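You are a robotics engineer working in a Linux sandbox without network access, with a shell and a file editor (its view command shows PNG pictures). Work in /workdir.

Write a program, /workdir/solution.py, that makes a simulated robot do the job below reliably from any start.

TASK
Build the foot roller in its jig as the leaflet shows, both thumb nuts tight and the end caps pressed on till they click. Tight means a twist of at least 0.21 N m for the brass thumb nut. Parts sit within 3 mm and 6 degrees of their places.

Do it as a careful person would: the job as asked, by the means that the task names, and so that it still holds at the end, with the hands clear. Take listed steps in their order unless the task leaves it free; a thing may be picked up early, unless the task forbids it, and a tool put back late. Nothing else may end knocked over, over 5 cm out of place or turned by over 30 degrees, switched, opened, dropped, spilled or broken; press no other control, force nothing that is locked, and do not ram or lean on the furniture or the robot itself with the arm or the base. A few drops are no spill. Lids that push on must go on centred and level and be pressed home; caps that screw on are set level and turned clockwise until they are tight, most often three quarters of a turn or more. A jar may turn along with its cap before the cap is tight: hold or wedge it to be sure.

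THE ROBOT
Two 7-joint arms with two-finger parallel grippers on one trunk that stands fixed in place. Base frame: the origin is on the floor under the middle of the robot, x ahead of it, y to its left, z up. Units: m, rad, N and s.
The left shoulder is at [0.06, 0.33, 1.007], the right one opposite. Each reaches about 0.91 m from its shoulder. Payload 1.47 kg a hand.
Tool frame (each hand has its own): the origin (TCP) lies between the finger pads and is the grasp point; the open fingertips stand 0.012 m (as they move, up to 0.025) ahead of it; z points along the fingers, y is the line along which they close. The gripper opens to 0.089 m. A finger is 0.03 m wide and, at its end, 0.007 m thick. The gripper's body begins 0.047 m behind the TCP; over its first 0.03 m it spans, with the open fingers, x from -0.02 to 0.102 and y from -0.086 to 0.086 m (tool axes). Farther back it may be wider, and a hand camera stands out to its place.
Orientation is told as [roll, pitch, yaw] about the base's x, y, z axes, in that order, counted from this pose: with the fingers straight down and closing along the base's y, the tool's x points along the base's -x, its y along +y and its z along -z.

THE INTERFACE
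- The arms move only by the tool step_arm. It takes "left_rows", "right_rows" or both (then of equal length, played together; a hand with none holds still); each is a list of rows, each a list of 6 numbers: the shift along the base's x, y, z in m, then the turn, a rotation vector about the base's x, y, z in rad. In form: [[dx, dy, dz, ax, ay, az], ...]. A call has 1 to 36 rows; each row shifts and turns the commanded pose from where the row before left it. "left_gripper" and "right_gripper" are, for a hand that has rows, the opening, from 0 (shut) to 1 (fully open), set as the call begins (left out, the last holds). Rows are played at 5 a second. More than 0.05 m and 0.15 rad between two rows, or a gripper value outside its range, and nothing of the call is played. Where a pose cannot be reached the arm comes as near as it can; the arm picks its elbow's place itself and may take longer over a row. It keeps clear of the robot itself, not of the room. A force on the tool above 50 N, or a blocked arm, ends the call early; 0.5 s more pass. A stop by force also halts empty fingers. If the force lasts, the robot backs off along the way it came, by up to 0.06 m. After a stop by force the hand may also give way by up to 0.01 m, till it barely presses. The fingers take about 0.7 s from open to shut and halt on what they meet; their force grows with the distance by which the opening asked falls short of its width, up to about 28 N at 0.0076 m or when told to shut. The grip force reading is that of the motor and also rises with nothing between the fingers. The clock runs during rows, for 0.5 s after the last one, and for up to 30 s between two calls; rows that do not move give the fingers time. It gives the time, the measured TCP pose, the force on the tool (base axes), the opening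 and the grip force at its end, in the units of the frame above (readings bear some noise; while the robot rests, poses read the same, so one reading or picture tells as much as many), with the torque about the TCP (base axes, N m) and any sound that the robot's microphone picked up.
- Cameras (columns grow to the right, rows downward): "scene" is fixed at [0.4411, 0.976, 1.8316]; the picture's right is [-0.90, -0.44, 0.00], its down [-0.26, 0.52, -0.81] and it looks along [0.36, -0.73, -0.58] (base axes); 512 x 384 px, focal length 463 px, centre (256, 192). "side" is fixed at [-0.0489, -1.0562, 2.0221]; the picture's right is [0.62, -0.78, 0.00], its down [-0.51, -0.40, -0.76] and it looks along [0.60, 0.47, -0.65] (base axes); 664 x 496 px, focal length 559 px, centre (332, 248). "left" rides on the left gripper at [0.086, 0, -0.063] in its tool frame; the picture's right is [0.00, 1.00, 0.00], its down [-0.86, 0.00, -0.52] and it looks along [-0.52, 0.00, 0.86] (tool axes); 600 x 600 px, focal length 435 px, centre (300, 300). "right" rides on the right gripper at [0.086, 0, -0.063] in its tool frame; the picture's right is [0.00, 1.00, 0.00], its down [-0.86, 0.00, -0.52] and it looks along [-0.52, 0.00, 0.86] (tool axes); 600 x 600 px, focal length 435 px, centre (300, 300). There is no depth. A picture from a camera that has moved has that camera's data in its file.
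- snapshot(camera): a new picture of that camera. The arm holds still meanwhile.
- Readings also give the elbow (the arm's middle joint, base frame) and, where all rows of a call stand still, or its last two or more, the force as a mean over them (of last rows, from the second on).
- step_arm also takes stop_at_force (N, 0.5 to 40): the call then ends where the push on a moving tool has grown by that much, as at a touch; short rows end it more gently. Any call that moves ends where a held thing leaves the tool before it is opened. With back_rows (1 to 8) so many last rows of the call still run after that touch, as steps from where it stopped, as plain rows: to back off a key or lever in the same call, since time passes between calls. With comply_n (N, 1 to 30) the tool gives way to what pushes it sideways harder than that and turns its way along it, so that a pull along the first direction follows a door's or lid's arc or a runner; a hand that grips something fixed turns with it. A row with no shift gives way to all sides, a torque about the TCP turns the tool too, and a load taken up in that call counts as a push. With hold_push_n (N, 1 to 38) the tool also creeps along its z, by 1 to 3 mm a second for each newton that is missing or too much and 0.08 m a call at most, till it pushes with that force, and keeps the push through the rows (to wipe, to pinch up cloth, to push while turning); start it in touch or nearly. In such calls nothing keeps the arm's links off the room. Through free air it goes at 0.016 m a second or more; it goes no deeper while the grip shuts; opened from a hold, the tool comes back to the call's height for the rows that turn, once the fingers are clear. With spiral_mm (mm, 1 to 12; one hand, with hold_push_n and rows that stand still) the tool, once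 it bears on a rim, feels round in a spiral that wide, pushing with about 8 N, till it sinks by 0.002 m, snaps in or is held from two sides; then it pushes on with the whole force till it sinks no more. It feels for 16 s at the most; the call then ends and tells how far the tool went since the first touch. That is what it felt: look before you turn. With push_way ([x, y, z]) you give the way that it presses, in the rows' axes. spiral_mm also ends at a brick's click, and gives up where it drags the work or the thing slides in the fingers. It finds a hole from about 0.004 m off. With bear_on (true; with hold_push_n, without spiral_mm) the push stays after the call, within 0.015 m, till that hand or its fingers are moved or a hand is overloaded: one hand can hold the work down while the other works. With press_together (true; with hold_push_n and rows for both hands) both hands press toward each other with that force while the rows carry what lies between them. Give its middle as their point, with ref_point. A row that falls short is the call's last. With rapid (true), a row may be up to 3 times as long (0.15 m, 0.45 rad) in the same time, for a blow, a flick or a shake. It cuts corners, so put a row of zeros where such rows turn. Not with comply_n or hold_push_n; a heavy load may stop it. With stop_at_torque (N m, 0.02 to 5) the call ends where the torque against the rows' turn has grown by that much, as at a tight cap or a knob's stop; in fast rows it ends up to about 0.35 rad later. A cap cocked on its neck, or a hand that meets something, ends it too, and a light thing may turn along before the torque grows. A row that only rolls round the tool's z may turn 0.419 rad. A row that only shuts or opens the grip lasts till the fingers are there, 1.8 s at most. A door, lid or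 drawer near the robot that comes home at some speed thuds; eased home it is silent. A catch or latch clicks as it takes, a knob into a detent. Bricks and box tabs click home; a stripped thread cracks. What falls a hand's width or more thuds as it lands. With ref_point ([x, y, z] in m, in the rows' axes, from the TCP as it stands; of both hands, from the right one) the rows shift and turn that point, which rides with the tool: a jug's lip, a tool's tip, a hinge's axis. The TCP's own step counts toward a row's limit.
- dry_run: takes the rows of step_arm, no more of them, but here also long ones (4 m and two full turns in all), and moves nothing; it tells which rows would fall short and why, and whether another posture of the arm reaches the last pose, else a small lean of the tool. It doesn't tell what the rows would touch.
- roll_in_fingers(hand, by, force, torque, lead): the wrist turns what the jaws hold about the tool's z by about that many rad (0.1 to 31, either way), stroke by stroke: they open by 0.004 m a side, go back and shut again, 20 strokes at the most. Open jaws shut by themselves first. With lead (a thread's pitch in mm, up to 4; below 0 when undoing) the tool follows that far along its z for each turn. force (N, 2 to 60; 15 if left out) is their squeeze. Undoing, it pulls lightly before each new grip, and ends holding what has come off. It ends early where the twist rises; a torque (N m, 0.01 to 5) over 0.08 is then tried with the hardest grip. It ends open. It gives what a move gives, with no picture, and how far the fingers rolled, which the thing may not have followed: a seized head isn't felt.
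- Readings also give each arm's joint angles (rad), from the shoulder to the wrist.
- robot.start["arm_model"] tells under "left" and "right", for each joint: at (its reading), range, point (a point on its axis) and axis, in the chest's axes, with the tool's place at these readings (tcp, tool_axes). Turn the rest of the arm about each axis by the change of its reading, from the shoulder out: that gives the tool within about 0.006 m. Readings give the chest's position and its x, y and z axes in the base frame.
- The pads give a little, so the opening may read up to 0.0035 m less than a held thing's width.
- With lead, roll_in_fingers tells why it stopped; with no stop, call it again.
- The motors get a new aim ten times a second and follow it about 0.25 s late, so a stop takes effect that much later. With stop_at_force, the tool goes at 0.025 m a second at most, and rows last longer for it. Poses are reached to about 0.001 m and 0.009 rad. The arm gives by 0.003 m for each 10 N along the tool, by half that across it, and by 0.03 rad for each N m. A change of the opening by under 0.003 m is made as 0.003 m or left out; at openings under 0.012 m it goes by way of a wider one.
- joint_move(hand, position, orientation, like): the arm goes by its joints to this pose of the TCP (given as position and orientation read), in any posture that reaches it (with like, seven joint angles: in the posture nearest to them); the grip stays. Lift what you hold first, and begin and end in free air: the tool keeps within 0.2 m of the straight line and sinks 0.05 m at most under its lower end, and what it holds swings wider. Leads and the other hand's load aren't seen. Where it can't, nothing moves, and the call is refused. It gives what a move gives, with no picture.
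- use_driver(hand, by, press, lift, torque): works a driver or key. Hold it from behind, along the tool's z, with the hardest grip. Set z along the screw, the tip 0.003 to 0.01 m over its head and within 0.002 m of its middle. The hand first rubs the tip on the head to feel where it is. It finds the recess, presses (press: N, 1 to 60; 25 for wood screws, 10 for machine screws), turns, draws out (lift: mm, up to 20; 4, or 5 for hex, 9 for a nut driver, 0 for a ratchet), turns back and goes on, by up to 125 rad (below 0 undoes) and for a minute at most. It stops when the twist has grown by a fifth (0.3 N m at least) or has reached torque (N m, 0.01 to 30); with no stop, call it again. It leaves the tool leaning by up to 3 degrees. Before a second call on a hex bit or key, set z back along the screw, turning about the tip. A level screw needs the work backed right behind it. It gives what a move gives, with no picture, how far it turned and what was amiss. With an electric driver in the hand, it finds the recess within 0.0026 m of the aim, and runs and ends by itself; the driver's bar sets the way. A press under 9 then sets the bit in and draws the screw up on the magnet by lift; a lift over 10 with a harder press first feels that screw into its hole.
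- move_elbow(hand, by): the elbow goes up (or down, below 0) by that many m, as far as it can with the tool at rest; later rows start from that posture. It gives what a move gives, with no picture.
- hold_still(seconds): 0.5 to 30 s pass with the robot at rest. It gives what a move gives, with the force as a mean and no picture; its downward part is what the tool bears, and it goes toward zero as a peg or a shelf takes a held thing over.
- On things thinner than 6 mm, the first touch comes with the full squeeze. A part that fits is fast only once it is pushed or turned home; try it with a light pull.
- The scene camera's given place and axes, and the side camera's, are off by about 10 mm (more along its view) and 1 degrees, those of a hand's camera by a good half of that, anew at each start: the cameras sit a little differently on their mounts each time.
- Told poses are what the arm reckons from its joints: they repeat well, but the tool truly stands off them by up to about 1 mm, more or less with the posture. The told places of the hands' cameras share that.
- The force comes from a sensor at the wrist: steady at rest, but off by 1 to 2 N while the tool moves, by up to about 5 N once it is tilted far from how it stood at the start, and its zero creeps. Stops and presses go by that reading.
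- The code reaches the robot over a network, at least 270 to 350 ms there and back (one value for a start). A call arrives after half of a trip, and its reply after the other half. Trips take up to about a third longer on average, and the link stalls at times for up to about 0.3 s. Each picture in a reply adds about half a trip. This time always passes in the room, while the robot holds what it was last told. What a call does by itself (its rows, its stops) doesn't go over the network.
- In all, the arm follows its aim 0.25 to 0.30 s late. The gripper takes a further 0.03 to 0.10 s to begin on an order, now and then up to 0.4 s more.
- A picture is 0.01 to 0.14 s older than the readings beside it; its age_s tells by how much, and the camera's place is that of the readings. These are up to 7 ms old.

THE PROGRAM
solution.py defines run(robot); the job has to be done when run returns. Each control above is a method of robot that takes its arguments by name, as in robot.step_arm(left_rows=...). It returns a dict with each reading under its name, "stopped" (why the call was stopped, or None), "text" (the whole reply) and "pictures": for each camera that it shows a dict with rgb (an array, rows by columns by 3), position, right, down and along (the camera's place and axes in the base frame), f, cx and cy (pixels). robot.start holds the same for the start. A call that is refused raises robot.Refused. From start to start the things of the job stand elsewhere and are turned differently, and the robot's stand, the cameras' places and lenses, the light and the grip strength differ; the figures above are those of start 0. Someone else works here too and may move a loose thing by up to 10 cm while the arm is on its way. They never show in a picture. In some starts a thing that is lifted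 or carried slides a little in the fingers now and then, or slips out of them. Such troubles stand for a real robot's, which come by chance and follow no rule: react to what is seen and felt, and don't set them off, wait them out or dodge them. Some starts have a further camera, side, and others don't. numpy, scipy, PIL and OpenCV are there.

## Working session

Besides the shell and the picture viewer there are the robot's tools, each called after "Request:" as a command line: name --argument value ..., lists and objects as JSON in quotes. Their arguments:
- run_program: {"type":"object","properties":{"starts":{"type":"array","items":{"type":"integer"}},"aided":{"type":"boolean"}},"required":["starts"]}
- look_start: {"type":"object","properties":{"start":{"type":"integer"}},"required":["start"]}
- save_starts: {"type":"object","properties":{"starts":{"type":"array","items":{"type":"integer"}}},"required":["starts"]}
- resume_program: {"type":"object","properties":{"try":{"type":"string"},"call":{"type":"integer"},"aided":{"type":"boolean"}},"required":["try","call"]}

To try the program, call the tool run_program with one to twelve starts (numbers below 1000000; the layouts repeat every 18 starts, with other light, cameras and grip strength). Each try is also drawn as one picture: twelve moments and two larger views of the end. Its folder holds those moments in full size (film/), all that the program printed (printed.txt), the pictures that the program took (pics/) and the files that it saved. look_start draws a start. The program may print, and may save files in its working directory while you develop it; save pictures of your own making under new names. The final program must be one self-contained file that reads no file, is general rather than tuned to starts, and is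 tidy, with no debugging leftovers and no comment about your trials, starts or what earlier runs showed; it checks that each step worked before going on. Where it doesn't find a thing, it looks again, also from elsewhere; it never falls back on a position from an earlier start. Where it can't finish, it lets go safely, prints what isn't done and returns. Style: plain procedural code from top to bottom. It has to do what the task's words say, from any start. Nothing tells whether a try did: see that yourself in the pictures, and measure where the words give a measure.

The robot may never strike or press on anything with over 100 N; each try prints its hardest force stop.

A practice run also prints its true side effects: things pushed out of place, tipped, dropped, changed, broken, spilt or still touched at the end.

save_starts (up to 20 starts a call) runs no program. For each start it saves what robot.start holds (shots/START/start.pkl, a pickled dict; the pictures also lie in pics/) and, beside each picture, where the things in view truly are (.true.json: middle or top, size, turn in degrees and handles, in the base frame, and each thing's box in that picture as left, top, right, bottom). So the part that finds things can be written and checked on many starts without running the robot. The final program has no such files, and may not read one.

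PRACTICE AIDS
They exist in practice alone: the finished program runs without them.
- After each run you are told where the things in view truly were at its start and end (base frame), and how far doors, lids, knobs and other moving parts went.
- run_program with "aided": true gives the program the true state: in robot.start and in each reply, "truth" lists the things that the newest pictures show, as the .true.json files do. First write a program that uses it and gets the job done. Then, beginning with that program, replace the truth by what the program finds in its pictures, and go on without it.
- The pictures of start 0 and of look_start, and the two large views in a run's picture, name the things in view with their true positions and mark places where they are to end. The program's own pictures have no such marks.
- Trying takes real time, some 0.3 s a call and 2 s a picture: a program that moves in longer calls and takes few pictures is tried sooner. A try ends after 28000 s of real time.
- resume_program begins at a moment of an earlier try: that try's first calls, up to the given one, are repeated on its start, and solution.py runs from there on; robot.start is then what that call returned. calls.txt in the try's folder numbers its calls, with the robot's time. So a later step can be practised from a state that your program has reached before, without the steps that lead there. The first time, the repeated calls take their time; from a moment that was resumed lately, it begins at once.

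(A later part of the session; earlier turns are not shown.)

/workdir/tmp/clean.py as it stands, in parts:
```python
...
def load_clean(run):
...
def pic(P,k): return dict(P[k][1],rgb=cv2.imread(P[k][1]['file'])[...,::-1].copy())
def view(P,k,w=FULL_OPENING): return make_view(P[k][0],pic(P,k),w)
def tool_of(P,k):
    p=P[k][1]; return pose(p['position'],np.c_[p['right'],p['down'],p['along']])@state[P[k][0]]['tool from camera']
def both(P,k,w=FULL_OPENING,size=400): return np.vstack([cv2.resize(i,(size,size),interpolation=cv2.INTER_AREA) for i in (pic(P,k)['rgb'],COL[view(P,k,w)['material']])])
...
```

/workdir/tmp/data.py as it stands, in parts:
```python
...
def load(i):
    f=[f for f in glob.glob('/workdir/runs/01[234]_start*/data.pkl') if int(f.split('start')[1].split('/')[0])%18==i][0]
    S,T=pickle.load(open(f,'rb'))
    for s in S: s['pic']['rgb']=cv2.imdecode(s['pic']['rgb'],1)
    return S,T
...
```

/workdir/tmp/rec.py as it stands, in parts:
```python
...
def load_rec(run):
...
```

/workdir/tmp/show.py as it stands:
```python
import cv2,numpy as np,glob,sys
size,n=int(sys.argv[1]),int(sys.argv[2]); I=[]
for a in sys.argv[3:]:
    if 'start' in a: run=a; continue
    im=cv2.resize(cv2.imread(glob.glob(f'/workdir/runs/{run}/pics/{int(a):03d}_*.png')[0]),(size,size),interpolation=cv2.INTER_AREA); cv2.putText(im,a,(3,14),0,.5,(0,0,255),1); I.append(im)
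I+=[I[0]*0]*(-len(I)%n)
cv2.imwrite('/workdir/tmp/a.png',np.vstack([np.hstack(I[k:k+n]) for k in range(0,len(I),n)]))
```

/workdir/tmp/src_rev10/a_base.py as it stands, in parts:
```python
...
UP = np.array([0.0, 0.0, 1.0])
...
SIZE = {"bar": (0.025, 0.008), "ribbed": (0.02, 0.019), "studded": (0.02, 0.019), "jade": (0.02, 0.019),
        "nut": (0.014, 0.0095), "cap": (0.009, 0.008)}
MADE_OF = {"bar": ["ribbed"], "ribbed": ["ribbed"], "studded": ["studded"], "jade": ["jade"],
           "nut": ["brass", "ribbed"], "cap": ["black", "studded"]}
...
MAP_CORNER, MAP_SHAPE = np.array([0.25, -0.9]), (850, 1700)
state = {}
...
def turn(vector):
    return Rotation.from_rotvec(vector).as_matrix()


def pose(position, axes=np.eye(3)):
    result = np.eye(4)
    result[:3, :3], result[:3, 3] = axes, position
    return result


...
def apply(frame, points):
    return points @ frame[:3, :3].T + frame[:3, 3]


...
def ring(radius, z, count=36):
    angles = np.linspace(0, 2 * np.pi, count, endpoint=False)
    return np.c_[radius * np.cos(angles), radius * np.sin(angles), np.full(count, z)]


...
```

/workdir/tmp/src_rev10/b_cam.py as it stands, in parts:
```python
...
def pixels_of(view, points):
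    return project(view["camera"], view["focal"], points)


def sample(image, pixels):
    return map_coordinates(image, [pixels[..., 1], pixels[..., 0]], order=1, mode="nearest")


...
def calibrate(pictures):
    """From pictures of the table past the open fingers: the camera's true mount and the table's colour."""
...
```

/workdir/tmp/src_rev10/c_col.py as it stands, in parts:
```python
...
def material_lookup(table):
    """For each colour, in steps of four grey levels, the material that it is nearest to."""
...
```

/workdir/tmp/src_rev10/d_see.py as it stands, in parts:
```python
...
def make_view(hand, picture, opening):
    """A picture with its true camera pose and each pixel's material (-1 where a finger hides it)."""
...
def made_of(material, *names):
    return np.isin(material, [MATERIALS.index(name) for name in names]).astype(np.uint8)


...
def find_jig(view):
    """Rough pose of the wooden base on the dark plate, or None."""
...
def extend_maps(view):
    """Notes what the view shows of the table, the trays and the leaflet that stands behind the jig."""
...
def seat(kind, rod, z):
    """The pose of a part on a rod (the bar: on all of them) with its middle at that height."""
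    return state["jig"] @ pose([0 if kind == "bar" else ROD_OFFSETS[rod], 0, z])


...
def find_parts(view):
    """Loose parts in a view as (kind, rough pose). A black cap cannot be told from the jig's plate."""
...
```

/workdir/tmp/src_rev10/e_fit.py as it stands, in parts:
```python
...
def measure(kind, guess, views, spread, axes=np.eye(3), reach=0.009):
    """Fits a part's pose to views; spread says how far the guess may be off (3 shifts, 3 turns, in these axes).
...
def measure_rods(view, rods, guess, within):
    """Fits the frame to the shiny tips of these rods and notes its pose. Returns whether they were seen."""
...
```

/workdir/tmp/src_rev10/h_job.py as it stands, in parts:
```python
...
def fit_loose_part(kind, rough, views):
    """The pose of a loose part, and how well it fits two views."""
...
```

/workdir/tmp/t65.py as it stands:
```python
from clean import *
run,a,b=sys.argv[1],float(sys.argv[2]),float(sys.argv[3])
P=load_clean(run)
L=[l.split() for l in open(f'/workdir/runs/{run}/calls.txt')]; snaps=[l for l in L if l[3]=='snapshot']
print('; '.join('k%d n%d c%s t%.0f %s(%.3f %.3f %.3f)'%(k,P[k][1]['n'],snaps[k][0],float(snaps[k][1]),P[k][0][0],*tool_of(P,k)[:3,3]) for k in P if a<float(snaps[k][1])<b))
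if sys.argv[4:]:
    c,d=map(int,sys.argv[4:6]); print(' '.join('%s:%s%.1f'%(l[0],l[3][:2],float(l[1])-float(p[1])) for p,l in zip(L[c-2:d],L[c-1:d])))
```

```bash
cd /workdir/tmp && python - <<'EOF'
from clean import *
P=load_clean('037_start195')
cv2.imwrite('a.png',np.hstack([both(P,k) for k in (1,101,113)])[...,::-1])
EOF
```

```text
right [0.976 2.201 5.199] [210. 244. 213.] 0.71
left [-4.492  3.27   3.745] [170. 195. 170.] 0.77
True [ 0.73  -0.049  0.   ]
```

View /workdir/tmp/a.png

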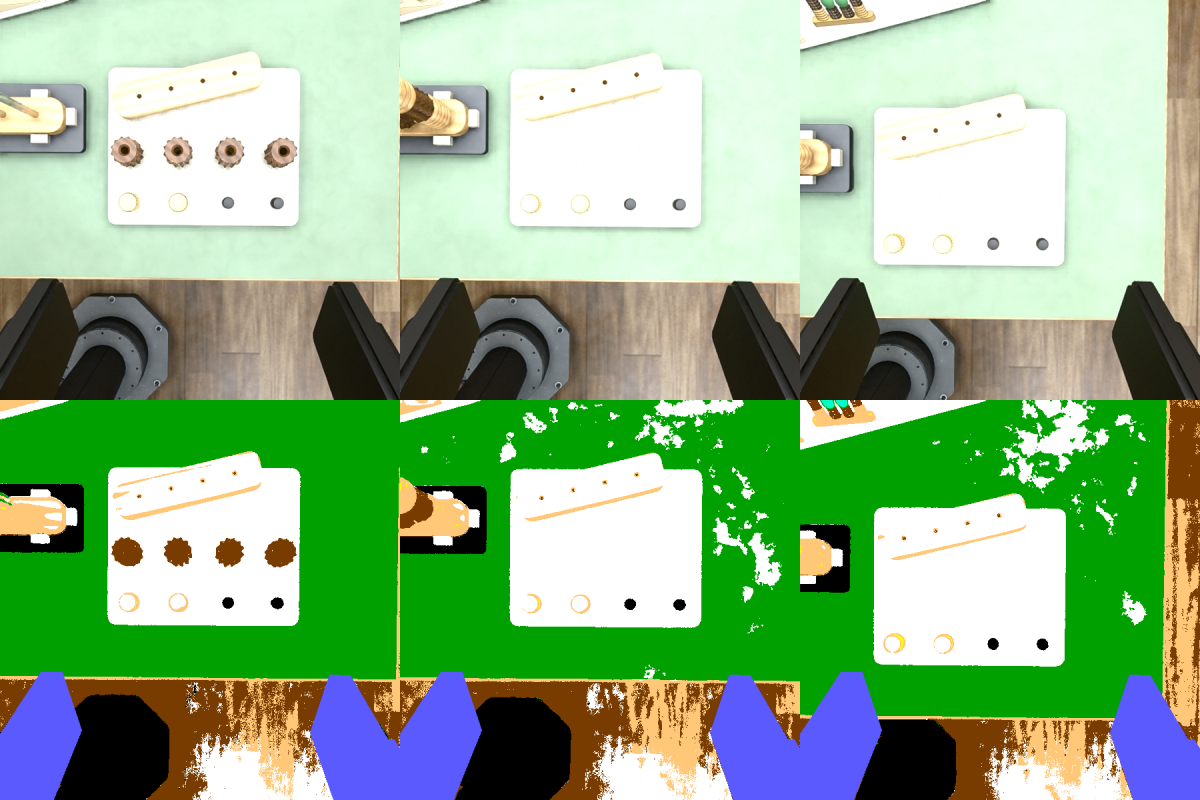

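```bash
cd /workdir/tmp && cat > t70.py <<'EOF'
import glob,cv2,numpy as np,os,pickle
out={}
for r in sorted(glob.glob('/workdir/runs/0*_start*')):
    s=int(r.split('start')[1])
    if r.split('/')[-1][:3] in ('029','030','032','034','035') : continue
    for h in ('left','right'):
        F=sorted(glob.glob(r+'/pics/*_%s.png'%h),key=lambda f:int(os.path.basename(f).split('_')[0]))
        F=[f for f in F if not os.path.basename(f).startswith('000')][:3]
        if len(F)<3 or int(r.split('/')[-1][:3])<12: continue
        c=np.vstack([cv2.imread(f)[::4,::4,::-1].reshape(-1,3) for f in F]).astype(float)
        g=(2*c[:,1]-c[:,0]-c[:,2])/(c.sum(1)+150); lo,hi=np.percentile(g,[60,92])
        out[s,h]=(np.median(c[(g>=lo)&(g<=hi)],0),r.split('/')[-1])
pickle.dump(out,open('tables.pkl','wb'))
L=sorted(out.items(),key=lambda kv:-kv[1][0][1])
print(len(L),np.percentile([v[0][1] for k,v in L],[0,2,10,25,50,75,90,98,100]))
for k,v in L[:14]+L[-4:]: print(k,v)
EOF
python t70.py; python - <<'EOF'
import sys; sys.path.insert(0,'/workdir/tmp')
from clean import *
P=load_clean('037_start195')
for k in (1,101,113,107):
    v=view(P,k); im=pic(P,k)['rgb']
    def at(p,r=2):
        u=pixels_of(v,np.array(p)).round().astype(int); a=im[u[1]-r:u[1]+r+1,u[0]-r:u[0]+r+1].reshape(-1,3); return '%s~%.1f'%(a.mean(0).round().astype(int),a[:,2].std())
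    B=pose([.774,-.331,.765],turn(UP*np.radians(104)))
    print(k,'bar',*[at(apply(B,np.array([x,y,0]))) for x,y in ((-.09,0),(0,.012),(0,-.012),(.09,0))],'nut',at([.608,-.249,.768]),at([.608,-.32,.768]),'tray',at([.64,-.355,.749],6),'cap',at([.608,-.391,.765]),'table',at([.85,-.5,.74]),at([.55,-.3,.74]))
EOF
```

```text
174 [116.   134.   142.6  153.25 164.   179.   192.4  212.16 244.  ]
(195, 'right') (array([210., 244., 213.]), '037_start195')
(161, 'right') (array([194., 224., 194.]), '028_start161')
(199, 'left') (array([190., 217., 190.]), '037_start199')
(5, 'left') (array([182., 214., 194.]), '026_start5')
(180, 'left') (array([185., 210., 177.]), '036_start180')
(189, 'left') (array([192., 209., 169.]), '037_start189')
(120, 'left') (array([182., 208., 169.]), '022_start120')
(120, 'right') (array([179., 208., 169.]), '022_start120')
(175, 'left') (array([175., 206., 177.]), '031_start175')
(159, 'left') (array([180., 205., 179.]), '028_start159')
(111, 'left') (array([175., 204., 174.]), '021_start111')
(119, 'left') (array([167., 200., 176.]), '021_start119')
(166, 'left') (array([174., 197., 169.]), '031_start166')
(7, 'right') (array([171., 196., 166.]), '026_start7')
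(170, 'right') (array([105., 134., 125.]), '031_start170')
(125, 'right') (array([118., 133., 113.]), '022_start125')
(122, 'left') (array([108., 132., 113.]), '022_start122')
(164, 'right') (array([100., 116.,  99.]), '031_start164')
right [0.976 2.201 5.199] [210. 244. 213.] 0.71
left [-4.492  3.27   3.745] [170. 195. 170.] 0.77
True [ 0.73  -0.049  0.   ]
1 bar [255 255 246]~4.5 [255 255 241]~2.8 [255 255 245]~4.5 [255 255 253]~1.6 nut [255 255 246]~0.7 [255 255 241]~2.9 tray [255 255 255]~0.5 cap [136 140 146]~3.7 table [216 250 219]~0.9 [210 246 215]~0.7
101 bar [255 255 255]~0.6 [255 255 254]~0.9 [255 255 255]~0.6 [255 255 254]~0.5 nut [255 255 255]~0.5 [255 255 249]~3.8 tray [255 255 255]~0.5 cap [139 143 149]~5.6 table [229 255 232]~0.7 [224 255 229]~0.7
113 bar [255 255 254]~1.3 [255 255 248]~2.4 [255 255 254]~0.9 [255 255 255]~0.4 nut [255 254 247]~1.9 [255 255 251]~1.3 tray [255 255 255]~0.4 cap [130 133 137]~7.4 table [230 255 232]~1.2 [221 255 223]~1.1
107 bar [255 255 254]~1.4 [255 255 253]~1.1 [255 255 252]~2.6 [255 255 255]~0.6 nut [255 255 255]~0.4 [255 255 255]~0.6 tray [255 255 255]~0.5 cap [152 156 161]~1.6 table [197 180 164]~6.6 [232 255 238]~0.4
```

```bash
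cd /workdir/tmp && python t65.py 037_start198 425 520 232 272; ls ../runs/037_start198/film
```

```text
right [-2.694  2.613  0.262] [125. 146. 124.] 0.81
left [-2.118  4.346 -2.636] [141. 163. 138.] 0.85
True [ 0.73  -0.199 -0.   ]
k60 n276 c235 t435 r(0.479 0.085 0.995); k61 n280 c239 t442 r(0.644 -0.027 0.995); k62 n285 c244 t450 r(0.625 0.127 0.837); k63 n290 c248 t457 r(0.626 0.128 0.788); k64 n293 c251 t465 r(0.688 -0.249 0.971); k65 n302 c259 t484 r(0.560 -0.177 0.995); k66 n307 c264 t491 r(0.620 -0.201 0.995); k67 n311 c268 t498 r(0.570 -0.550 1.080); k68 n313 c270 t500 r(0.570 -0.349 1.080); k69 n315 c272 t503 r(0.570 -0.151 1.079); k70 n320 c276 t512 l(0.570 0.351 1.080); k71 n322 c278 t515 l(0.570 0.151 1.080); k72 n324 c280 t517 l(0.569 -0.020 1.080)
232:jo5.6 233:jo3.4 234:st1.4 235:sn0.3 236:st1.9 237:jo2.3 238:st2.3 239:sn0.3 240:st2.1 241:st1.5 242:jo2.0 243:st2.6 244:sn0.3 245:st1.5 246:st3.2 247:st1.8 248:sn0.3 249:dr0.7 250:st6.4 251:sn0.3 252:st2.3 253:st6.0 254:st2.2 255:st1.3 256:st2.3 257:jo3.3 258:st1.5 259:sn0.3 260:st1.7 261:st1.9 262:jo1.9 263:st1.4 264:sn0.4 265:st1.9 266:st1.0 267:jo3.1 268:sn0.3 269:jo1.9 270:sn0.3 271:jo2.8 272:sn0.4
00_0s.png
01_25s.png
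02_57s.png
03_85s.png
04_108s.png
05_137s.png
06_186s.png
07_237s.png
08_295s.png
09_368s.png
10_482s.png
11_576s.png
```

```bash
cd /workdir/tmp && python t65.py 037_start198 290 436 165 235
```

```text
right [-2.694  2.613  0.262] [125. 146. 124.] 0.81
left [-2.118  4.346 -2.636] [141. 163. 138.] 0.85
True [ 0.73  -0.199 -0.   ]
k36 n193 c159 t303 r(0.560 -0.131 0.995); k37 n197 c163 t311 r(0.635 0.110 0.995); k38 n202 c167 t316 r(0.733 -0.064 0.995); k39 n207 c172 t325 r(0.759 0.066 0.838); k40 n212 c176 t332 r(0.760 0.066 0.788); k41 n219 c183 t344 r(0.620 -0.199 0.995); k42 n224 c187 t350 r(0.570 -0.550 1.080); k43 n226 c189 t352 r(0.570 -0.351 1.080); k44 n228 c191 t355 r(0.570 -0.150 1.080); k45 n232 c195 t364 l(0.569 0.351 1.080); k46 n235 c197 t368 l(0.570 0.150 1.080); k47 n237 c199 t370 l(0.570 -0.020 1.080); k48 n241 c203 t377 r(0.471 -0.509 1.110); k49 n243 c205 t380 r(0.470 -0.310 1.110); k50 n245 c207 t383 r(0.470 -0.110 1.110); k51 n250 c211 t392 l(0.470 0.390 1.111); k52 n252 c213 t395 l(0.470 0.190 1.110); k53 n254 c215 t397 l(0.470 0.020 1.110); k54 n258 c219 t406 r(0.630 -0.600 1.080); k55 n260 c221 t408 r(0.630 -0.399 1.079); k56 n263 c223 t411 r(0.630 -0.201 1.080); k57 n267 c227 t419 l(0.630 0.300 1.080); k58 n269 c229 t422 l(0.630 0.101 1.080); k59 n271 c231 t424 l(0.630 -0.069 1.080); k60 n276 c235 t435 r(0.479 0.085 0.995)
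165:jo1.5 166:st1.5 167:sn0.3 168:st2.1 169:st1.5 170:jo2.2 171:st3.5 172:sn0.3 173:st1.5 174:st3.3 175:st1.7 176:sn0.3 177:dr0.7 178:st1.9 179:st2.2 180:st1.7 181:jo2.7 182:st2.2 183:sn0.3 184:st1.9 185:st1.0 186:jo2.5 187:sn0.3 188:jo2.6 189:sn0.3 190:jo2.6 191:sn0.3 192:st2.1 193:jo3.9 194:jo2.7 195:sn0.4 196:jo3.3 197:sn0.3 198:jo1.8 199:sn0.3 200:st2.0 201:jo3.6 202:jo1.2 203:sn0.3 204:jo2.0 205:sn0.4 206:jo3.3 207:sn0.3 208:st2.0 209:jo4.1 210:jo1.9 211:sn0.3 212:jo3.3 213:sn0.3 214:jo1.7 215:sn0.3 216:st2.0 217:jo3.9 218:jo2.1 219:sn0.4 220:jo1.8 221:sn0.3 222:jo2.6 223:sn0.3 224:st2.0 225:jo3.5 226:jo2.8 227:sn0.3 228:jo2.6 229:sn0.3 230:jo2.1 231:sn0.3 232:jo5.6 233:jo3.4 234:st1.4 235:sn0.3
```

```bash
cd /workdir/tmp && python show.py 300 4 037_start198 202 212 219 263; cat t48.py
```

```text
import glob,re,sys
for f in sorted(glob.glob('/workdir/runs/0*/log.txt')):
    if f.split('/')[-2][:3] not in sys.argv[1:]: continue
    L=open(f).read().splitlines(); ctx='';jig=''
    for i,l in enumerate(L):
        m=re.match(r'\s*[\d.]+\s+> (\w+) \w+ (\w+)',l)
        if m: ctx=m.group(1)+' '+m.group(2)
        m=re.search(r'measure_rods.*True P\(([-\d.]+) ([-\d.]+)',l)
        if m: jig=list(map(float,m.groups()))
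        if 'left the tool' in l:
            p=list(map(float,re.search(r'([-\d.]+) ([-\d.]+) ([-\d.]+) e\(',l).groups()))
            nx=next((x for x in L[i:] if '< fit_loose_part' in x),'')
            m=re.search(r'= \(P\(([-\d.]+) ([-\d.]+) ([-\d.]+)\|z \S+ \S+ (\S+)\|',nx)
            print(f.split('/')[-2],ctx,'at %.3f %.3f %.3f'%(p[0]-jig[0],p[1]-jig[1],p[2]),'next', m and '%.3f %.3f %s %s'%(float(m[1])-jig[0],float(m[2])-jig[1],m[3],m[4]))
```

View /workdir/tmp/a.png

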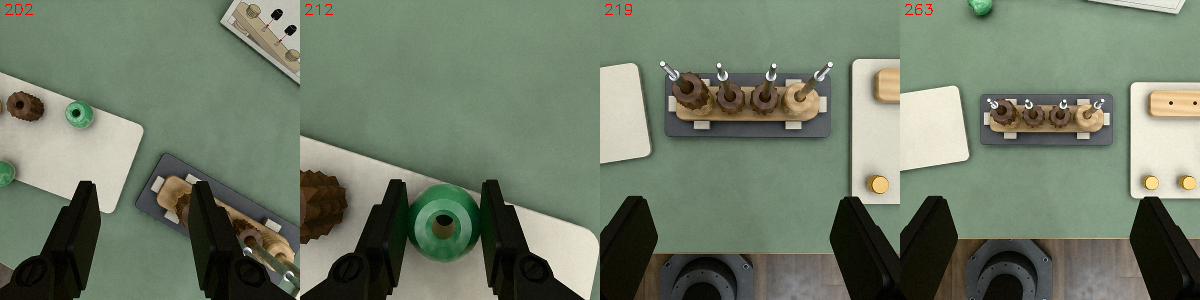

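```bash
cd /workdir/tmp; python - <<'EOF'
from clean import *
P=load_clean('037_start195')
out=[]
for k in P:
    c=pic(P,k)['rgb'][::4,::4].reshape(-1,3).astype(float); g=(2*c[:,1]-c[:,0]-c[:,2])/(c.sum(1)+150); m=(g>.04)&(c[:,0]>120)&(abs(c[:,0]-c[:,2])<10)
    T=tool_of(P,k)[:3,3]
    if P[k][0]=='right': out.append('%d:n%d(%.2f %.2f %.2f)R%d'%(k,P[k][1]['n'],*T,np.median(c[m,0]) if m.sum()>50 else 0))
print(' '.join(out))
out=[]
for k in P:
    c=pic(P,k)['rgb'][::4,::4].reshape(-1,3).astype(float); g=(2*c[:,1]-c[:,0]-c[:,2])/(c.sum(1)+150); m=(g>.04)&(c[:,0]>100)&(abs(c[:,0]-c[:,2])<10)
    if P[k][0]=='left' and tool_of(P,k)[2,3]>.98: out.append('%d:R%d'%(k,np.median(c[m,0]) if m.sum()>50 else 0))
print(' '.join(out))
EOF
```

```text
right [0.976 2.201 5.199] [210. 244. 213.] 0.71
left [-4.492  3.27   3.745] [170. 195. 170.] 0.77
True [ 0.73  -0.049  0.   ]
0:n5(0.57 -0.55 1.08)R227 1:n7(0.57 -0.35 1.08)R212 2:n10(0.57 -0.15 1.08)R204 6:n25(0.64 -0.04 1.00)R214 13:n70(0.58 -0.16 0.99)R211 14:n75(0.60 -0.36 1.00)R219 15:n81(0.68 -0.25 0.84)R188 16:n86(0.68 -0.25 0.79)R182 17:n90(0.69 -0.10 0.97)R218 18:n100(0.56 -0.03 1.00)R212 19:n104(0.59 -0.22 1.00)R226 20:n109(0.59 -0.42 1.00)R228 21:n115(0.68 -0.32 0.84)R212 22:n120(0.68 -0.32 0.79)R191 23:n123(0.69 -0.14 0.97)R201 24:n133(0.56 -0.07 0.99)R217 25:n137(0.52 0.17 1.00)R230 26:n142(0.65 0.02 0.99)R199 27:n147(0.65 0.15 0.84)R195 28:n152(0.65 0.15 0.79)R170 29:n155(0.69 -0.19 0.97)R198 30:n164(0.56 -0.12 1.00)R207 54:n299(0.60 -0.28 1.00)R211 55:n303(0.58 -0.48 1.00)R227 56:n308(0.67 -0.39 0.84)R219 57:n313(0.67 -0.39 0.79)R224 58:n316(0.69 -0.19 0.97)R216 59:n328(0.69 -0.19 0.97)R208 60:n342(0.54 -0.32 0.99)R216 61:n346(0.58 -0.51 0.99)R206 62:n352(0.68 -0.39 0.84)R200 63:n356(0.68 -0.39 0.79)R214 64:n359(0.71 -0.20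 0.97)R212 65:n368(0.56 -0.12 0.99)R212 83:n459(0.61 -0.34 1.00)R219 84:n463(0.57 -0.54 0.99)R224 85:n467(0.55 -0.37 1.00)R226 86:n471(0.57 -0.57 1.01)R217 87:n493(0.53 0.04 1.00)R215 88:n497(0.56 -0.16 0.99)R224 89:n502(0.61 -0.05 0.83)R188 90:n506(0.60 -0.05 0.78)R203 91:n509(0.69 -0.14 0.97)R215 92:n518(0.56 -0.07 1.00)R220 99:n553(0.62 -0.05 1.00)R212 100:n557(0.57 -0.55 1.08)R226 101:n559(0.57 -0.35 1.08)R225 102:n561(0.57 -0.15 1.08)R213 106:n574(0.47 -0.51 1.11)R216 107:n576(0.47 -0.31 1.11)R224 108:n578(0.47 -0.11 1.11)R218 112:n590(0.63 -0.60 1.08)R227 113:n592(0.63 -0.40 1.08)R223 114:n594(0.63 -0.20 1.08)R221
3:R174 4:R159 5:R173 7:R157 8:R172 12:R178 31:R167 32:R184 36:R172 37:R175 38:R173 42:R163 43:R157 44:R163 48:R157 49:R183 53:R174 66:R171 67:R161 69:R164 70:R166 71:R175 72:R173 76:R180 77:R179 78:R159 82:R164 93:R175 94:R162 98:R166 103:R161 104:R166 105:R178 109:R165 110:R171 111:R174 115:R178 116:R177 117:R183
```

```bash
cd /workdir/tmp && python - <<'EOF'
from clean import *
P=load_clean('037_start195')
cv2.imwrite('a.png',np.hstack([both(P,k,w,340) for k,w in ((20,.048),(21,.056),(22,.04),(84,.048))])[...,::-1])
EOF
```

```text
right [0.976 2.201 5.199] [210. 244. 213.] 0.71
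left [-4.492  3.27   3.745] [170. 195. 170.] 0.77
True [ 0.73  -0.049  0.   ]
```

View /workdir/tmp/a.png

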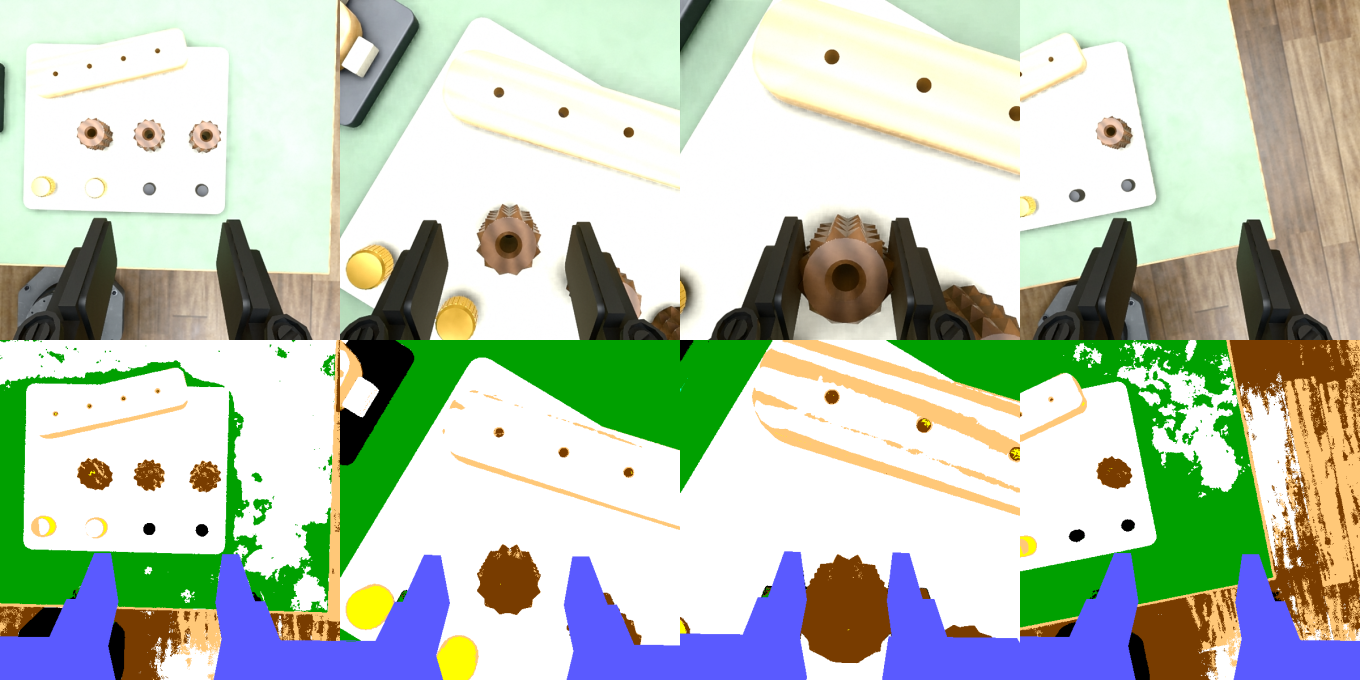

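```bash
cd /workdir/tmp && python - <<'EOF'
from clean import *
P=load_clean('037_start195')
I=[]
for k in (1,101,107,113,14,19,20,54,55,60,83,21):
    v=view(P,k); im=cv2.GaussianBlur(pic(P,k)['rgb'],(0,0),.8).astype(float)
    c=pixels_of(v,np.array([.7,-.32,.76])); h=.135*435/(v['camera'][2,3]-.76); s=300/(2*h)
    o=cv2.warpAffine(np.clip((im-235)*255/20,0,255).astype(np.uint8),np.array([[s,0,-s*(c[0]-h)],[0,s,-s*(c[1]-h)]]),(300,300)); cv2.putText(o,str(k),(3,14),0,.5,(255,0,255),1); I.append(o)
cv2.imwrite('a.png',np.vstack([np.hstack(I[k:k+4]) for k in range(0,12,4)])[...,::-1])
EOF
```

```text
right [0.976 2.201 5.199] [210. 244. 213.] 0.71
left [-4.492  3.27   3.745] [170. 195. 170.] 0.77
True [ 0.73  -0.049  0.   ]
```

View /workdir/tmp/a.png

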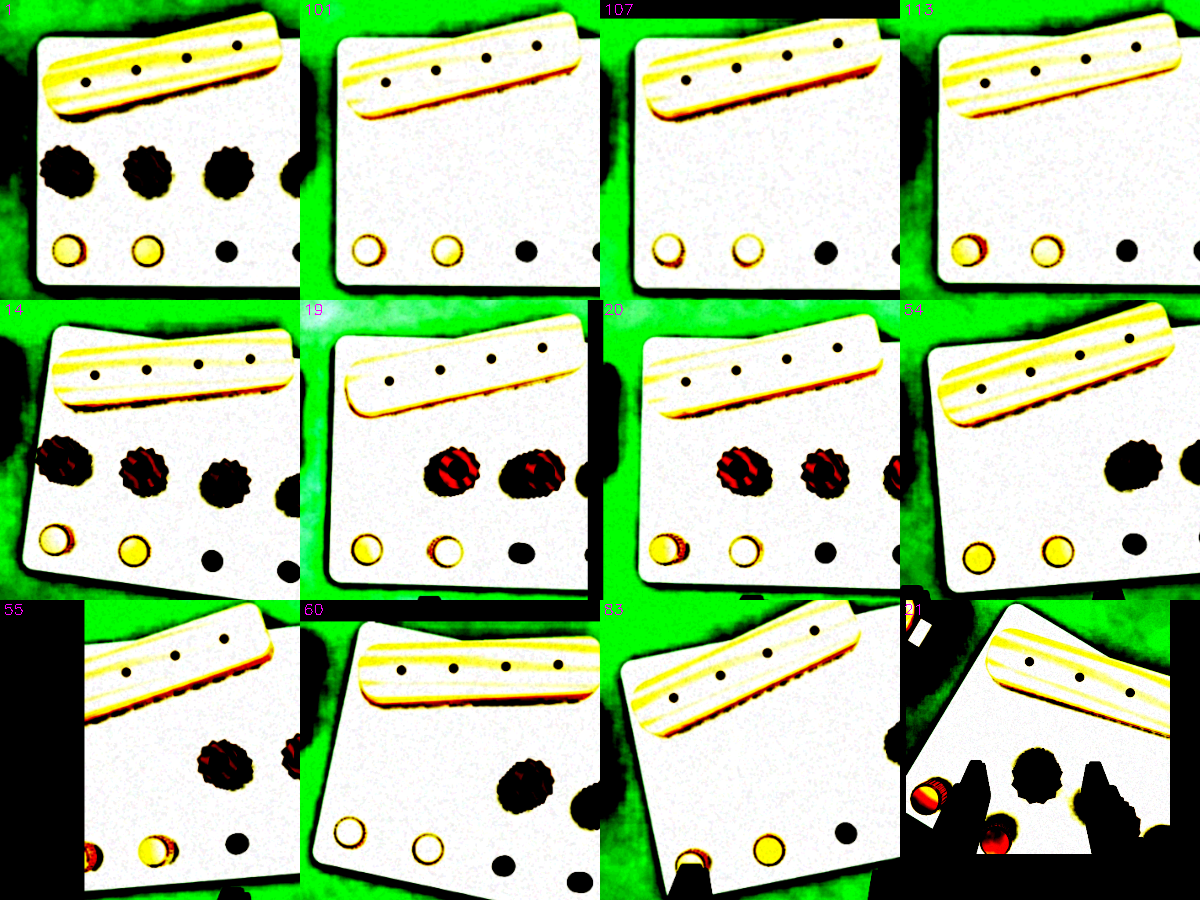

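```bash
cd /workdir/tmp && ls ../runs/02[0-2]*/rec.pkl | wc -l; nproc; cat > t71.py <<'EOF'
# tint of the trays just below clipping, against what the palette predicts
import pickle,glob,os,cv2,numpy as np
T=pickle.load(open('tables.pkl','rb')); out=[]
for (s,h),(t,r) in T.items():
    F=sorted(glob.glob('/workdir/runs/'+r+'/pics/*_%s.png'%h),key=lambda f:int(os.path.basename(f).split('_')[0]))[4:24:2]
    if not F: continue
    v=[]
    for f in F:
        im=cv2.GaussianBlur(cv2.imread(f)[...,::-1],(0,0),1.5).astype(float); g=im[...,1]
        flat=np.hypot(*np.gradient(g))<2; pr=im[...,2]/np.maximum(g,1)/(t[2]/t[1]); rr=im[...,0]/np.maximum(g,1)/(t[0]/t[1])
        m=flat&(g>225)&(g<251)&(pr>1.03)&((rr>1.08)|(im[...,0]>253))&(rr<1.3); v+=list(pr[m][::7])
    if len(v)>200: out.append((t[1],*np.percentile(v,[5,50,95]),s,h[0]))
A=np.array([o[:4] for o in out]); print(len(A),'median tint pct',np.percentile(A[:,2],[0,5,50,95,100]).round(3),'low',np.percentile(A[:,1],[0,5,50,95,100]).round(3))
for o in sorted(out)[-10:]: print(np.round(o[:4],3),o[4:])
EOF
python t71.py
```

```text
24
2
163 median tint pct [1.07  1.073 1.088 1.103 1.112] low [1.055 1.061 1.077 1.09  1.103]
[205.      1.07    1.08    1.097] (159, 'l')
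[206.      1.068   1.086   1.097] (175, 'l')
[208.      1.065   1.079   1.102] (120, 'r')
[208.      1.076   1.108   1.127] (120, 'l')
[209.      1.059   1.111   1.124] (189, 'l')
[210.      1.067   1.077   1.129] (180, 'l')
[214.      1.076   1.089   1.094] (5, 'l')
[217.      1.065   1.086   1.101] (199, 'l')
[224.      1.064   1.072   1.08 ] (161, 'r')
[244.      1.063   1.074   1.081] (195, 'r')
```

```bash
cd /workdir/tmp && cat > t72.py <<'EOF'
# perception on recorded runs with the exposure raised so that the table's green reads TARGET (0 = as recorded). usage: t72.py TAG TARGET RUNS...
from rec import *
tag,target=sys.argv[1],float(sys.argv[2])
for run in sys.argv[3:]:
    R,P,_=load_rec(run); out={}
    raw=lambda n: cv2.imread(f'/workdir/runs/{run}/p{n:03d}.png')
    gain={}
    def pic(n): return dict(P[n][3],rgb=np.clip(raw(n)*gain[P[n][2]]+.5,0,255).astype(np.uint8))
    for h,ks in (('right',(0,1,2)),('left',(3,4,5))):
        gain[h]=1.; t=calibrate([pic(k) for k in ks])[1]; gain[h]=target/t[1] if target else 1.
        m,t,q=calibrate([pic(k) for k in ks]); out['cal',h]=(m,t,q); state[h].update(lookup=material_lookup(t),mount=m,table=t)
    V={}
    def view(n):
        if n not in V:
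            V[n]=make_view(P[n][2],pic(n),P[n][4]); V.pop(n-8,0)
        return V[n]
    out['jig']=[find_jig(view(k)) for k in range(6)]
    for name in ('table','tray','leaflet'): state[name]=np.zeros(MAP_SHAPE,np.uint8)
    for k in range(6): extend_maps(view(k))
    out['maps']={name:np.packbits(state[name]) for name in ('table','tray','leaflet')}
    groups=[]
    for r in R:
        if r[0]=='pic': groups.append([r])
        else: groups[-1].append(r)
    for i,(p,*rest) in enumerate(groups):
        n=p[1]; state['built']=p[7]
        if p[6] is not None: state['jig']=p[6]
        M=[r for r in rest if r[0]=='measure']
        nxt=groups[i+1][0][7] if i+1<len(groups) else p[7]
        if not rest and len(nxt)>len(p[7]) and nxt[-1][0] not in ('nut','cap'):
            kind,rod,z=nxt[-1]; radius,hh=SIZE[kind]
            top=seat(kind,rod,z)[:3,3]+np.vstack([ring(a*radius,b*hh)[11:26] for a,b in ((.6,1),(.75,1),(.9,.7))])
            out['seat',n]=(kind,sample(made_of(view(n)['material'],*MADE_OF[kind]).astype(float),pixels_of(view(n),top)).mean())
        elif len(M)>3 or not rest: out['find',n]=find_parts(view(n))
        if len(M)>3: out['fit',n]=(M[0][1],fit_loose_part(M[0][1],M[0][2],[view(n-1),view(n)]))
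        else:
            for j,m in enumerate(M): out['measure',n,j]=(m[1],measure(m[1],m[2],[view(n)],*m[4:7]),m[4].max())
        for r in rest:
            if r[0]=='rods': out['rods',n]=(measure_rods(view(n),r[2],r[4],r[3]),state['jig'],len(p[7]))
    pickle.dump(out,open(f'/workdir/tmp/expo/{tag}_{run}.pkl','wb'))
EOF
cat > t73.py <<'EOF'
# compares t72 results with the reference
import sys,glob,pickle,numpy as np,collections as C
for tag in sys.argv[1:]:
    S=C.defaultdict(list); N=C.Counter(); notes=[]
    for f in sorted(glob.glob(f'/workdir/tmp/expo/{tag}_*.pkl')):
        a=pickle.load(open(f.replace('/'+tag+'_','/ref_'),'rb')); b=pickle.load(open(f,'rb')); run=f.split('start')[1][:-4]
        for k,x in a.items():
            y=b[k]
            if k=='jig': S['jig'].append((sum(j is not None for j in x),sum(j is not None for j in y)))
            elif k=='maps': S['maps'].append([(int(((np.unpackbits(y[n])>np.unpackbits(x[n]))).sum()/100),int(((np.unpackbits(y[n])<np.unpackbits(x[n]))).sum()/100)) for n in x])
            elif k[0]=='cal': S['cal'].append((round(1000*float(np.linalg.norm(x[0][:3,3]-y[0][:3,3])),1),round(float(y[2]),2)))
            elif k[0]=='seat': S['seat '+x[0]].append(y[1])
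            elif k[0]=='find':
                for name,u,v in (('miss',x,y),('extra',y,x)):
                    for kind,F in u:
                        N[kind,'all']+=name=='miss'
                        if not any(o==kind and np.linalg.norm(G[:2,3]-F[:2,3])<.012 for o,G in v):
                            N[kind,name]+=1
                            if name=='extra': notes.append('+%s:%s:%d(%.2f %.2f)'%(kind,run,k[1],*F[:2,3]))
            elif k[0] in('fit','measure'):
                (F,s),(G,t)=x[1],y[1]; col=0 if x[0]=='bar' else 2; c=F[:3,col]@G[:3,col]
                S[k[0]+(' still' if k[0]=='measure' and x[2]<1e-5 else '')+' '+x[0]].append((1000*np.linalg.norm(F[:3,3]-G[:3,3]),np.degrees(np.arccos(min(1,c if x[0] in('bar','nut','cap') else abs(c)))),s,t))
            elif k[0]=='rods': S['rods'+(' bar' if x[2]>12 else '')].append((1000*np.linalg.norm(x[1][:3,3]-y[1][:3,3]),0,x[0],y[0]))
    print('==',tag,'jig',S.pop('jig'),'\nmaps cm2 (+,-) table/tray/leaflet',S.pop('maps'),'\ncal',S.pop('cal'))
    print('find',' '.join('%s %d -%d +%d;'%(k,N[k,'all'],N[k,'miss'],N[k,'extra']) for k in('bar','nut','cap','ribbed','studded','jade')),*notes[:10])
    for k in sorted(S):
        A=np.array(S[k],float)
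        print(k,len(A),'min %.2f'%A.min() if A.ndim==1 else 'mm %.2f/%.2f deg %.1f score %.2f>%.2f min %.2f>%.2f'%(np.median(A[:,0]),A[:,0].max(),A[:,1].max(),*A[:,2:].mean(0),*A[:,2:].min(0)))
EOF
cat > expo.sh <<'EOF'
#!/bin/bash
cd /workdir/tmp; export OMP_NUM_THREADS=1 OPENBLAS_NUM_THREADS=1
python t72.py $1 $2 022_start121 022_start123 022_start129 022_start117 & python t72.py $1 $2 022_start124 022_start131 022_start134 022_start7; wait
EOF
chmod +x expo.sh; mkdir -p expo; time ./expo.sh ref 0; ./expo.sh old244 244; python t73.py old244
```

```text
== old244 jig [(3, 3), (3, 3), (2, 0), (3, 2), (2, 2), (1, 1), (0, 0), (2, 2)] 
maps cm2 (+,-) table/tray/leaflet [[(0, 3), (23, 3), (0, 0)], [(0, 38), (3, 4), (0, 0)], [(0, 23), (140, 4), (726, 0)], [(0, 78), (247, 2), (1273, 0)], [(0, 157), (164, 0), (1621, 2)], [(0, 37), (89, 3), (220, 0)], [(0, 165), (171, 3), (474, 0)], [(0, 10), (69, 1), (685, 0)]] 
cal [(0.0, 0.65), (0.0, 0.77), (0.0, 0.67), (0.0, 0.67), (0.0, 0.8), (0.0, 0.84), (0.0, 0.94), (0.0, 0.76), (0.0, 0.77), (0.0, 0.91), (0.0, 0.69), (0.0, 0.85), (0.0, 0.7), (0.0, 0.57), (0.0, 0.99), (0.0, 0.86)]
find bar 83 -64 +1; nut 252 -125 +76; cap 278 -27 +0; ribbed 313 -99 +1; studded 440 -38 +0; jade 171 -5 +0; +nut:117:14(0.70 -0.59) +nut:117:56(0.74 0.09) +nut:117:84(0.69 -0.41) +nut:117:85(0.70 -0.60) +nut:121:4(0.68 0.13) +nut:121:20(0.69 -0.44) +nut:121:93(0.69 -0.44) +nut:121:98(0.60 0.20) +nut:121:99(0.59 0.20) +nut:121:99(0.60 0.23)
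fit bar 11 mm 0.25/0.45 deg 0.5 score 0.95>0.77 min 0.93>0.54
fit cap 16 mm 0.08/0.12 deg 0.0 score 0.98>0.97 min 0.98>0.96
fit jade 18 mm 0.11/0.45 deg 0.7 score 0.92>0.87 min 0.87>0.75
fit nut 16 mm 0.09/0.17 deg 0.0 score 0.99>0.98 min 0.98>0.93
fit ribbed 38 mm 0.11/3.40 deg 0.0 score 0.93>0.87 min 0.78>0.76
fit studded 54 mm 0.04/0.12 deg 0.2 score 0.84>0.83 min 0.00>0.00
measure bar 30 mm 0.02/0.13 deg 0.3 score 0.96>0.93 min 0.88>0.77
measure cap 48 mm 0.02/1.60 deg 2.1 score 0.96>0.96 min 0.90>0.90
measure jade 49 mm 0.03/1.07 deg 6.3 score 0.89>0.89 min 0.69>0.68
measure nut 48 mm 0.04/4.55 deg 15.2 score 0.91>0.92 min 0.72>0.81
measure ribbed 103 mm 0.02/1.09 deg 1.2 score 0.95>0.95 min 0.59>0.60
measure still bar 8 mm 0.00/0.00 deg 0.0 score 0.79>0.78 min 0.16>0.19
measure still cap 16 mm 0.00/0.00 deg 0.0 score 0.94>0.94 min 0.87>0.87
measure still jade 16 mm 0.00/0.00 deg 0.0 score 0.81>0.81 min 0.61>0.63
measure still nut 16 mm 0.00/0.00 deg 0.0 score 0.89>0.91 min 0.80>0.81
measure still ribbed 33 mm 0.00/0.00 deg 0.0 score 0.87>0.87 min 0.29>0.30
measure still studded 49 mm 0.00/0.00 deg 0.0 score 0.70>0.70 min 0.21>0.22
measure studded 148 mm 0.02/2.35 deg 4.4 score 0.75>0.75 min 0.00>0.00
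rods 114 mm 0.08/2.07 deg 0.0 score 0.98>0.96 min 0.00>0.00
rods bar 32 mm 0.19/1.77 deg 0.0 score 1.00>0.91 min 1.00>0.00
seat bar 8 min 0.00
seat jade 16 min 0.94
seat ribbed 32 min 0.34
seat studded 48 min 0.82
real	1m38.809s
user	3m2.959s
sys	0m4.292s
```

```bash
cd /workdir/tmp && for t in 205 218 230 110; do ./expo.sh old$t $t; python t73.py old$t | grep -v '^measure\|^fit\|^cal' | cut -c1-330; done
```

```text
== old205 jig [(3, 3), (3, 3), (2, 2), (3, 3), (2, 2), (1, 1), (0, 0), (2, 2)] 
maps cm2 (+,-) table/tray/leaflet [[(0, 1), (0, 1), (0, 0)], [(0, 9), (0, 2), (0, 0)], [(0, 10), (8, 3), (0, 0)], [(0, 6), (1, 0), (0, 0)], [(0, 3), (100, 1), (0, 0)], [(0, 17), (2, 2), (0, 0)], [(0, 0), (9, 0), (0, 0)], [(0, 1), (21, 0), (0, 0)]] 
find bar 83 -3 +3; nut 252 -5 +4; cap 278 -1 +0; ribbed 313 -0 +1; studded 440 -2 +1; jade 171 -0 +0; +nut:121:112(0.56 -0.25) +nut:121:124(0.56 -0.32) +bar:123:2(0.77 -0.33) +bar:123:25(0.77 -0.33) +bar:123:68(0.77 -0.33) +nut:124:78(0.65 -0.55) +nut:129:0(0.70 -0.66) +ribbed:134:20(0.76 -0.32) +studded:7:67(0.63 0.24)
rods 114 mm 0.03/1.78 deg 0.0 score 0.98>0.97 min 0.00>0.00
rods bar 32 mm 0.06/0.37 deg 0.0 score 1.00>1.00 min 1.00>1.00
seat bar 8 min 0.70
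seat jade 16 min 0.98
seat ribbed 32 min 0.96
seat studded 48 min 0.87
== old218 jig [(3, 3), (3, 3), (2, 2), (3, 3), (2, 2), (1, 1), (0, 0), (2, 2)] 
maps cm2 (+,-) table/tray/leaflet [[(0, 5), (1, 1), (0, 0)], [(0, 10), (1, 2), (0, 0)], [(0, 10), (14, 3), (0, 0)], [(0, 6), (1, 2), (0, 0)], [(0, 12), (101, 1), (0, 0)], [(0, 18), (2, 2), (0, 0)], [(0, 3), (2, 0), (0, 0)], [(0, 5), (22, 0), (0, 0)]] 
find bar 83 -22 +4; nut 252 -33 +13; cap 278 -3 +0; ribbed 313 -3 +3; studded 440 -2 +1; jade 171 -0 +0; +nut:117:0(0.70 -0.59) +ribbed:117:20(0.71 -0.42) +nut:121:112(0.56 -0.25) +nut:121:124(0.56 -0.32) +bar:123:2(0.77 -0.33) +bar:123:25(0.77 -0.33) +ribbed:123:56(0.75 -0.25) +bar:123:68(0.77 -0.33) +nut:123:68(0.82 -0.42) +nu
rods 114 mm 0.05/1.78 deg 0.0 score 0.98>0.97 min 0.00>0.00
rods bar 32 mm 0.07/0.44 deg 0.0 score 1.00>1.00 min 1.00>1.00
seat bar 8 min 0.39
seat jade 16 min 0.99
seat ribbed 32 min 0.85
seat studded 48 min 0.82
== old230 jig [(3, 3), (3, 3), (2, 1), (3, 3), (2, 2), (1, 1), (0, 1), (2, 2)] 
maps cm2 (+,-) table/tray/leaflet [[(0, 2), (1, 1), (0, 0)], [(0, 15), (4, 1), (0, 0)], [(0, 12), (41, 1), (0, 0)], [(0, 7), (71, 4), (254, 0)], [(0, 55), (121, 0), (206, 0)], [(0, 18), (1, 2), (0, 0)], [(0, 4), (65, 0), (0, 0)], [(0, 5), (22, 0), (0, 0)]] 
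find bar 83 -37 +1; nut 252 -66 +43; cap 278 -1 +0; ribbed 313 -29 +5; studded 440 -2 +1; jade 171 -1 +1; +ribbed:117:85(0.71 -0.42) +jade:121:0(0.77 -0.54) +nut:121:19(0.69 -0.26) +nut:121:112(0.56 -0.25) +nut:121:124(0.56 -0.32) +nut:123:2(0.81 -0.41) +nut:123:3(0.73 0.37) +nut:123:3(0.74 0.13) +nut:123:13(0.77 -0.25) +nut:123
rods 114 mm 0.06/1.78 deg 0.0 score 0.98>0.97 min 0.00>0.00
rods bar 32 mm 0.12/1.77 deg 0.0 score 1.00>0.97 min 1.00>0.00
seat bar 8 min 0.09
seat jade 16 min 0.97
seat ribbed 32 min 0.64
seat studded 48 min 0.85
== old110 jig [(3, 3), (3, 3), (2, 1), (3, 3), (2, 2), (1, 1), (0, 1), (2, 2)] 
maps cm2 (+,-) table/tray/leaflet [[(13, 0), (4, 0), (0, 0)], [(0, 0), (3, 0), (0, 0)], [(4, 0), (1, 1), (0, 0)], [(0, 0), (3, 0), (0, 0)], [(3, 1), (4, 3), (0, 0)], [(0, 0), (2, 2), (0, 0)], [(0, 0), (1, 1), (0, 0)], [(10, 0), (5, 0), (0, 0)]] 
find bar 83 -0 +0; nut 252 -0 +2; cap 278 -1 +1; ribbed 313 -0 +0; studded 440 -1 +1; jade 171 -0 +0; +nut:121:112(0.56 -0.25) +nut:121:124(0.56 -0.32) +cap:131:84(0.61 -0.34) +studded:7:67(0.63 0.24)
rods 114 mm 0.00/0.78 deg 0.0 score 0.98>0.98 min 0.00>0.00
rods bar 32 mm 0.00/0.02 deg 0.0 score 1.00>1.00 min 1.00>1.00
seat bar 8 min 1.00
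seat jade 16 min 0.91
seat ribbed 32 min 0.96
seat studded 48 min 0.83
```

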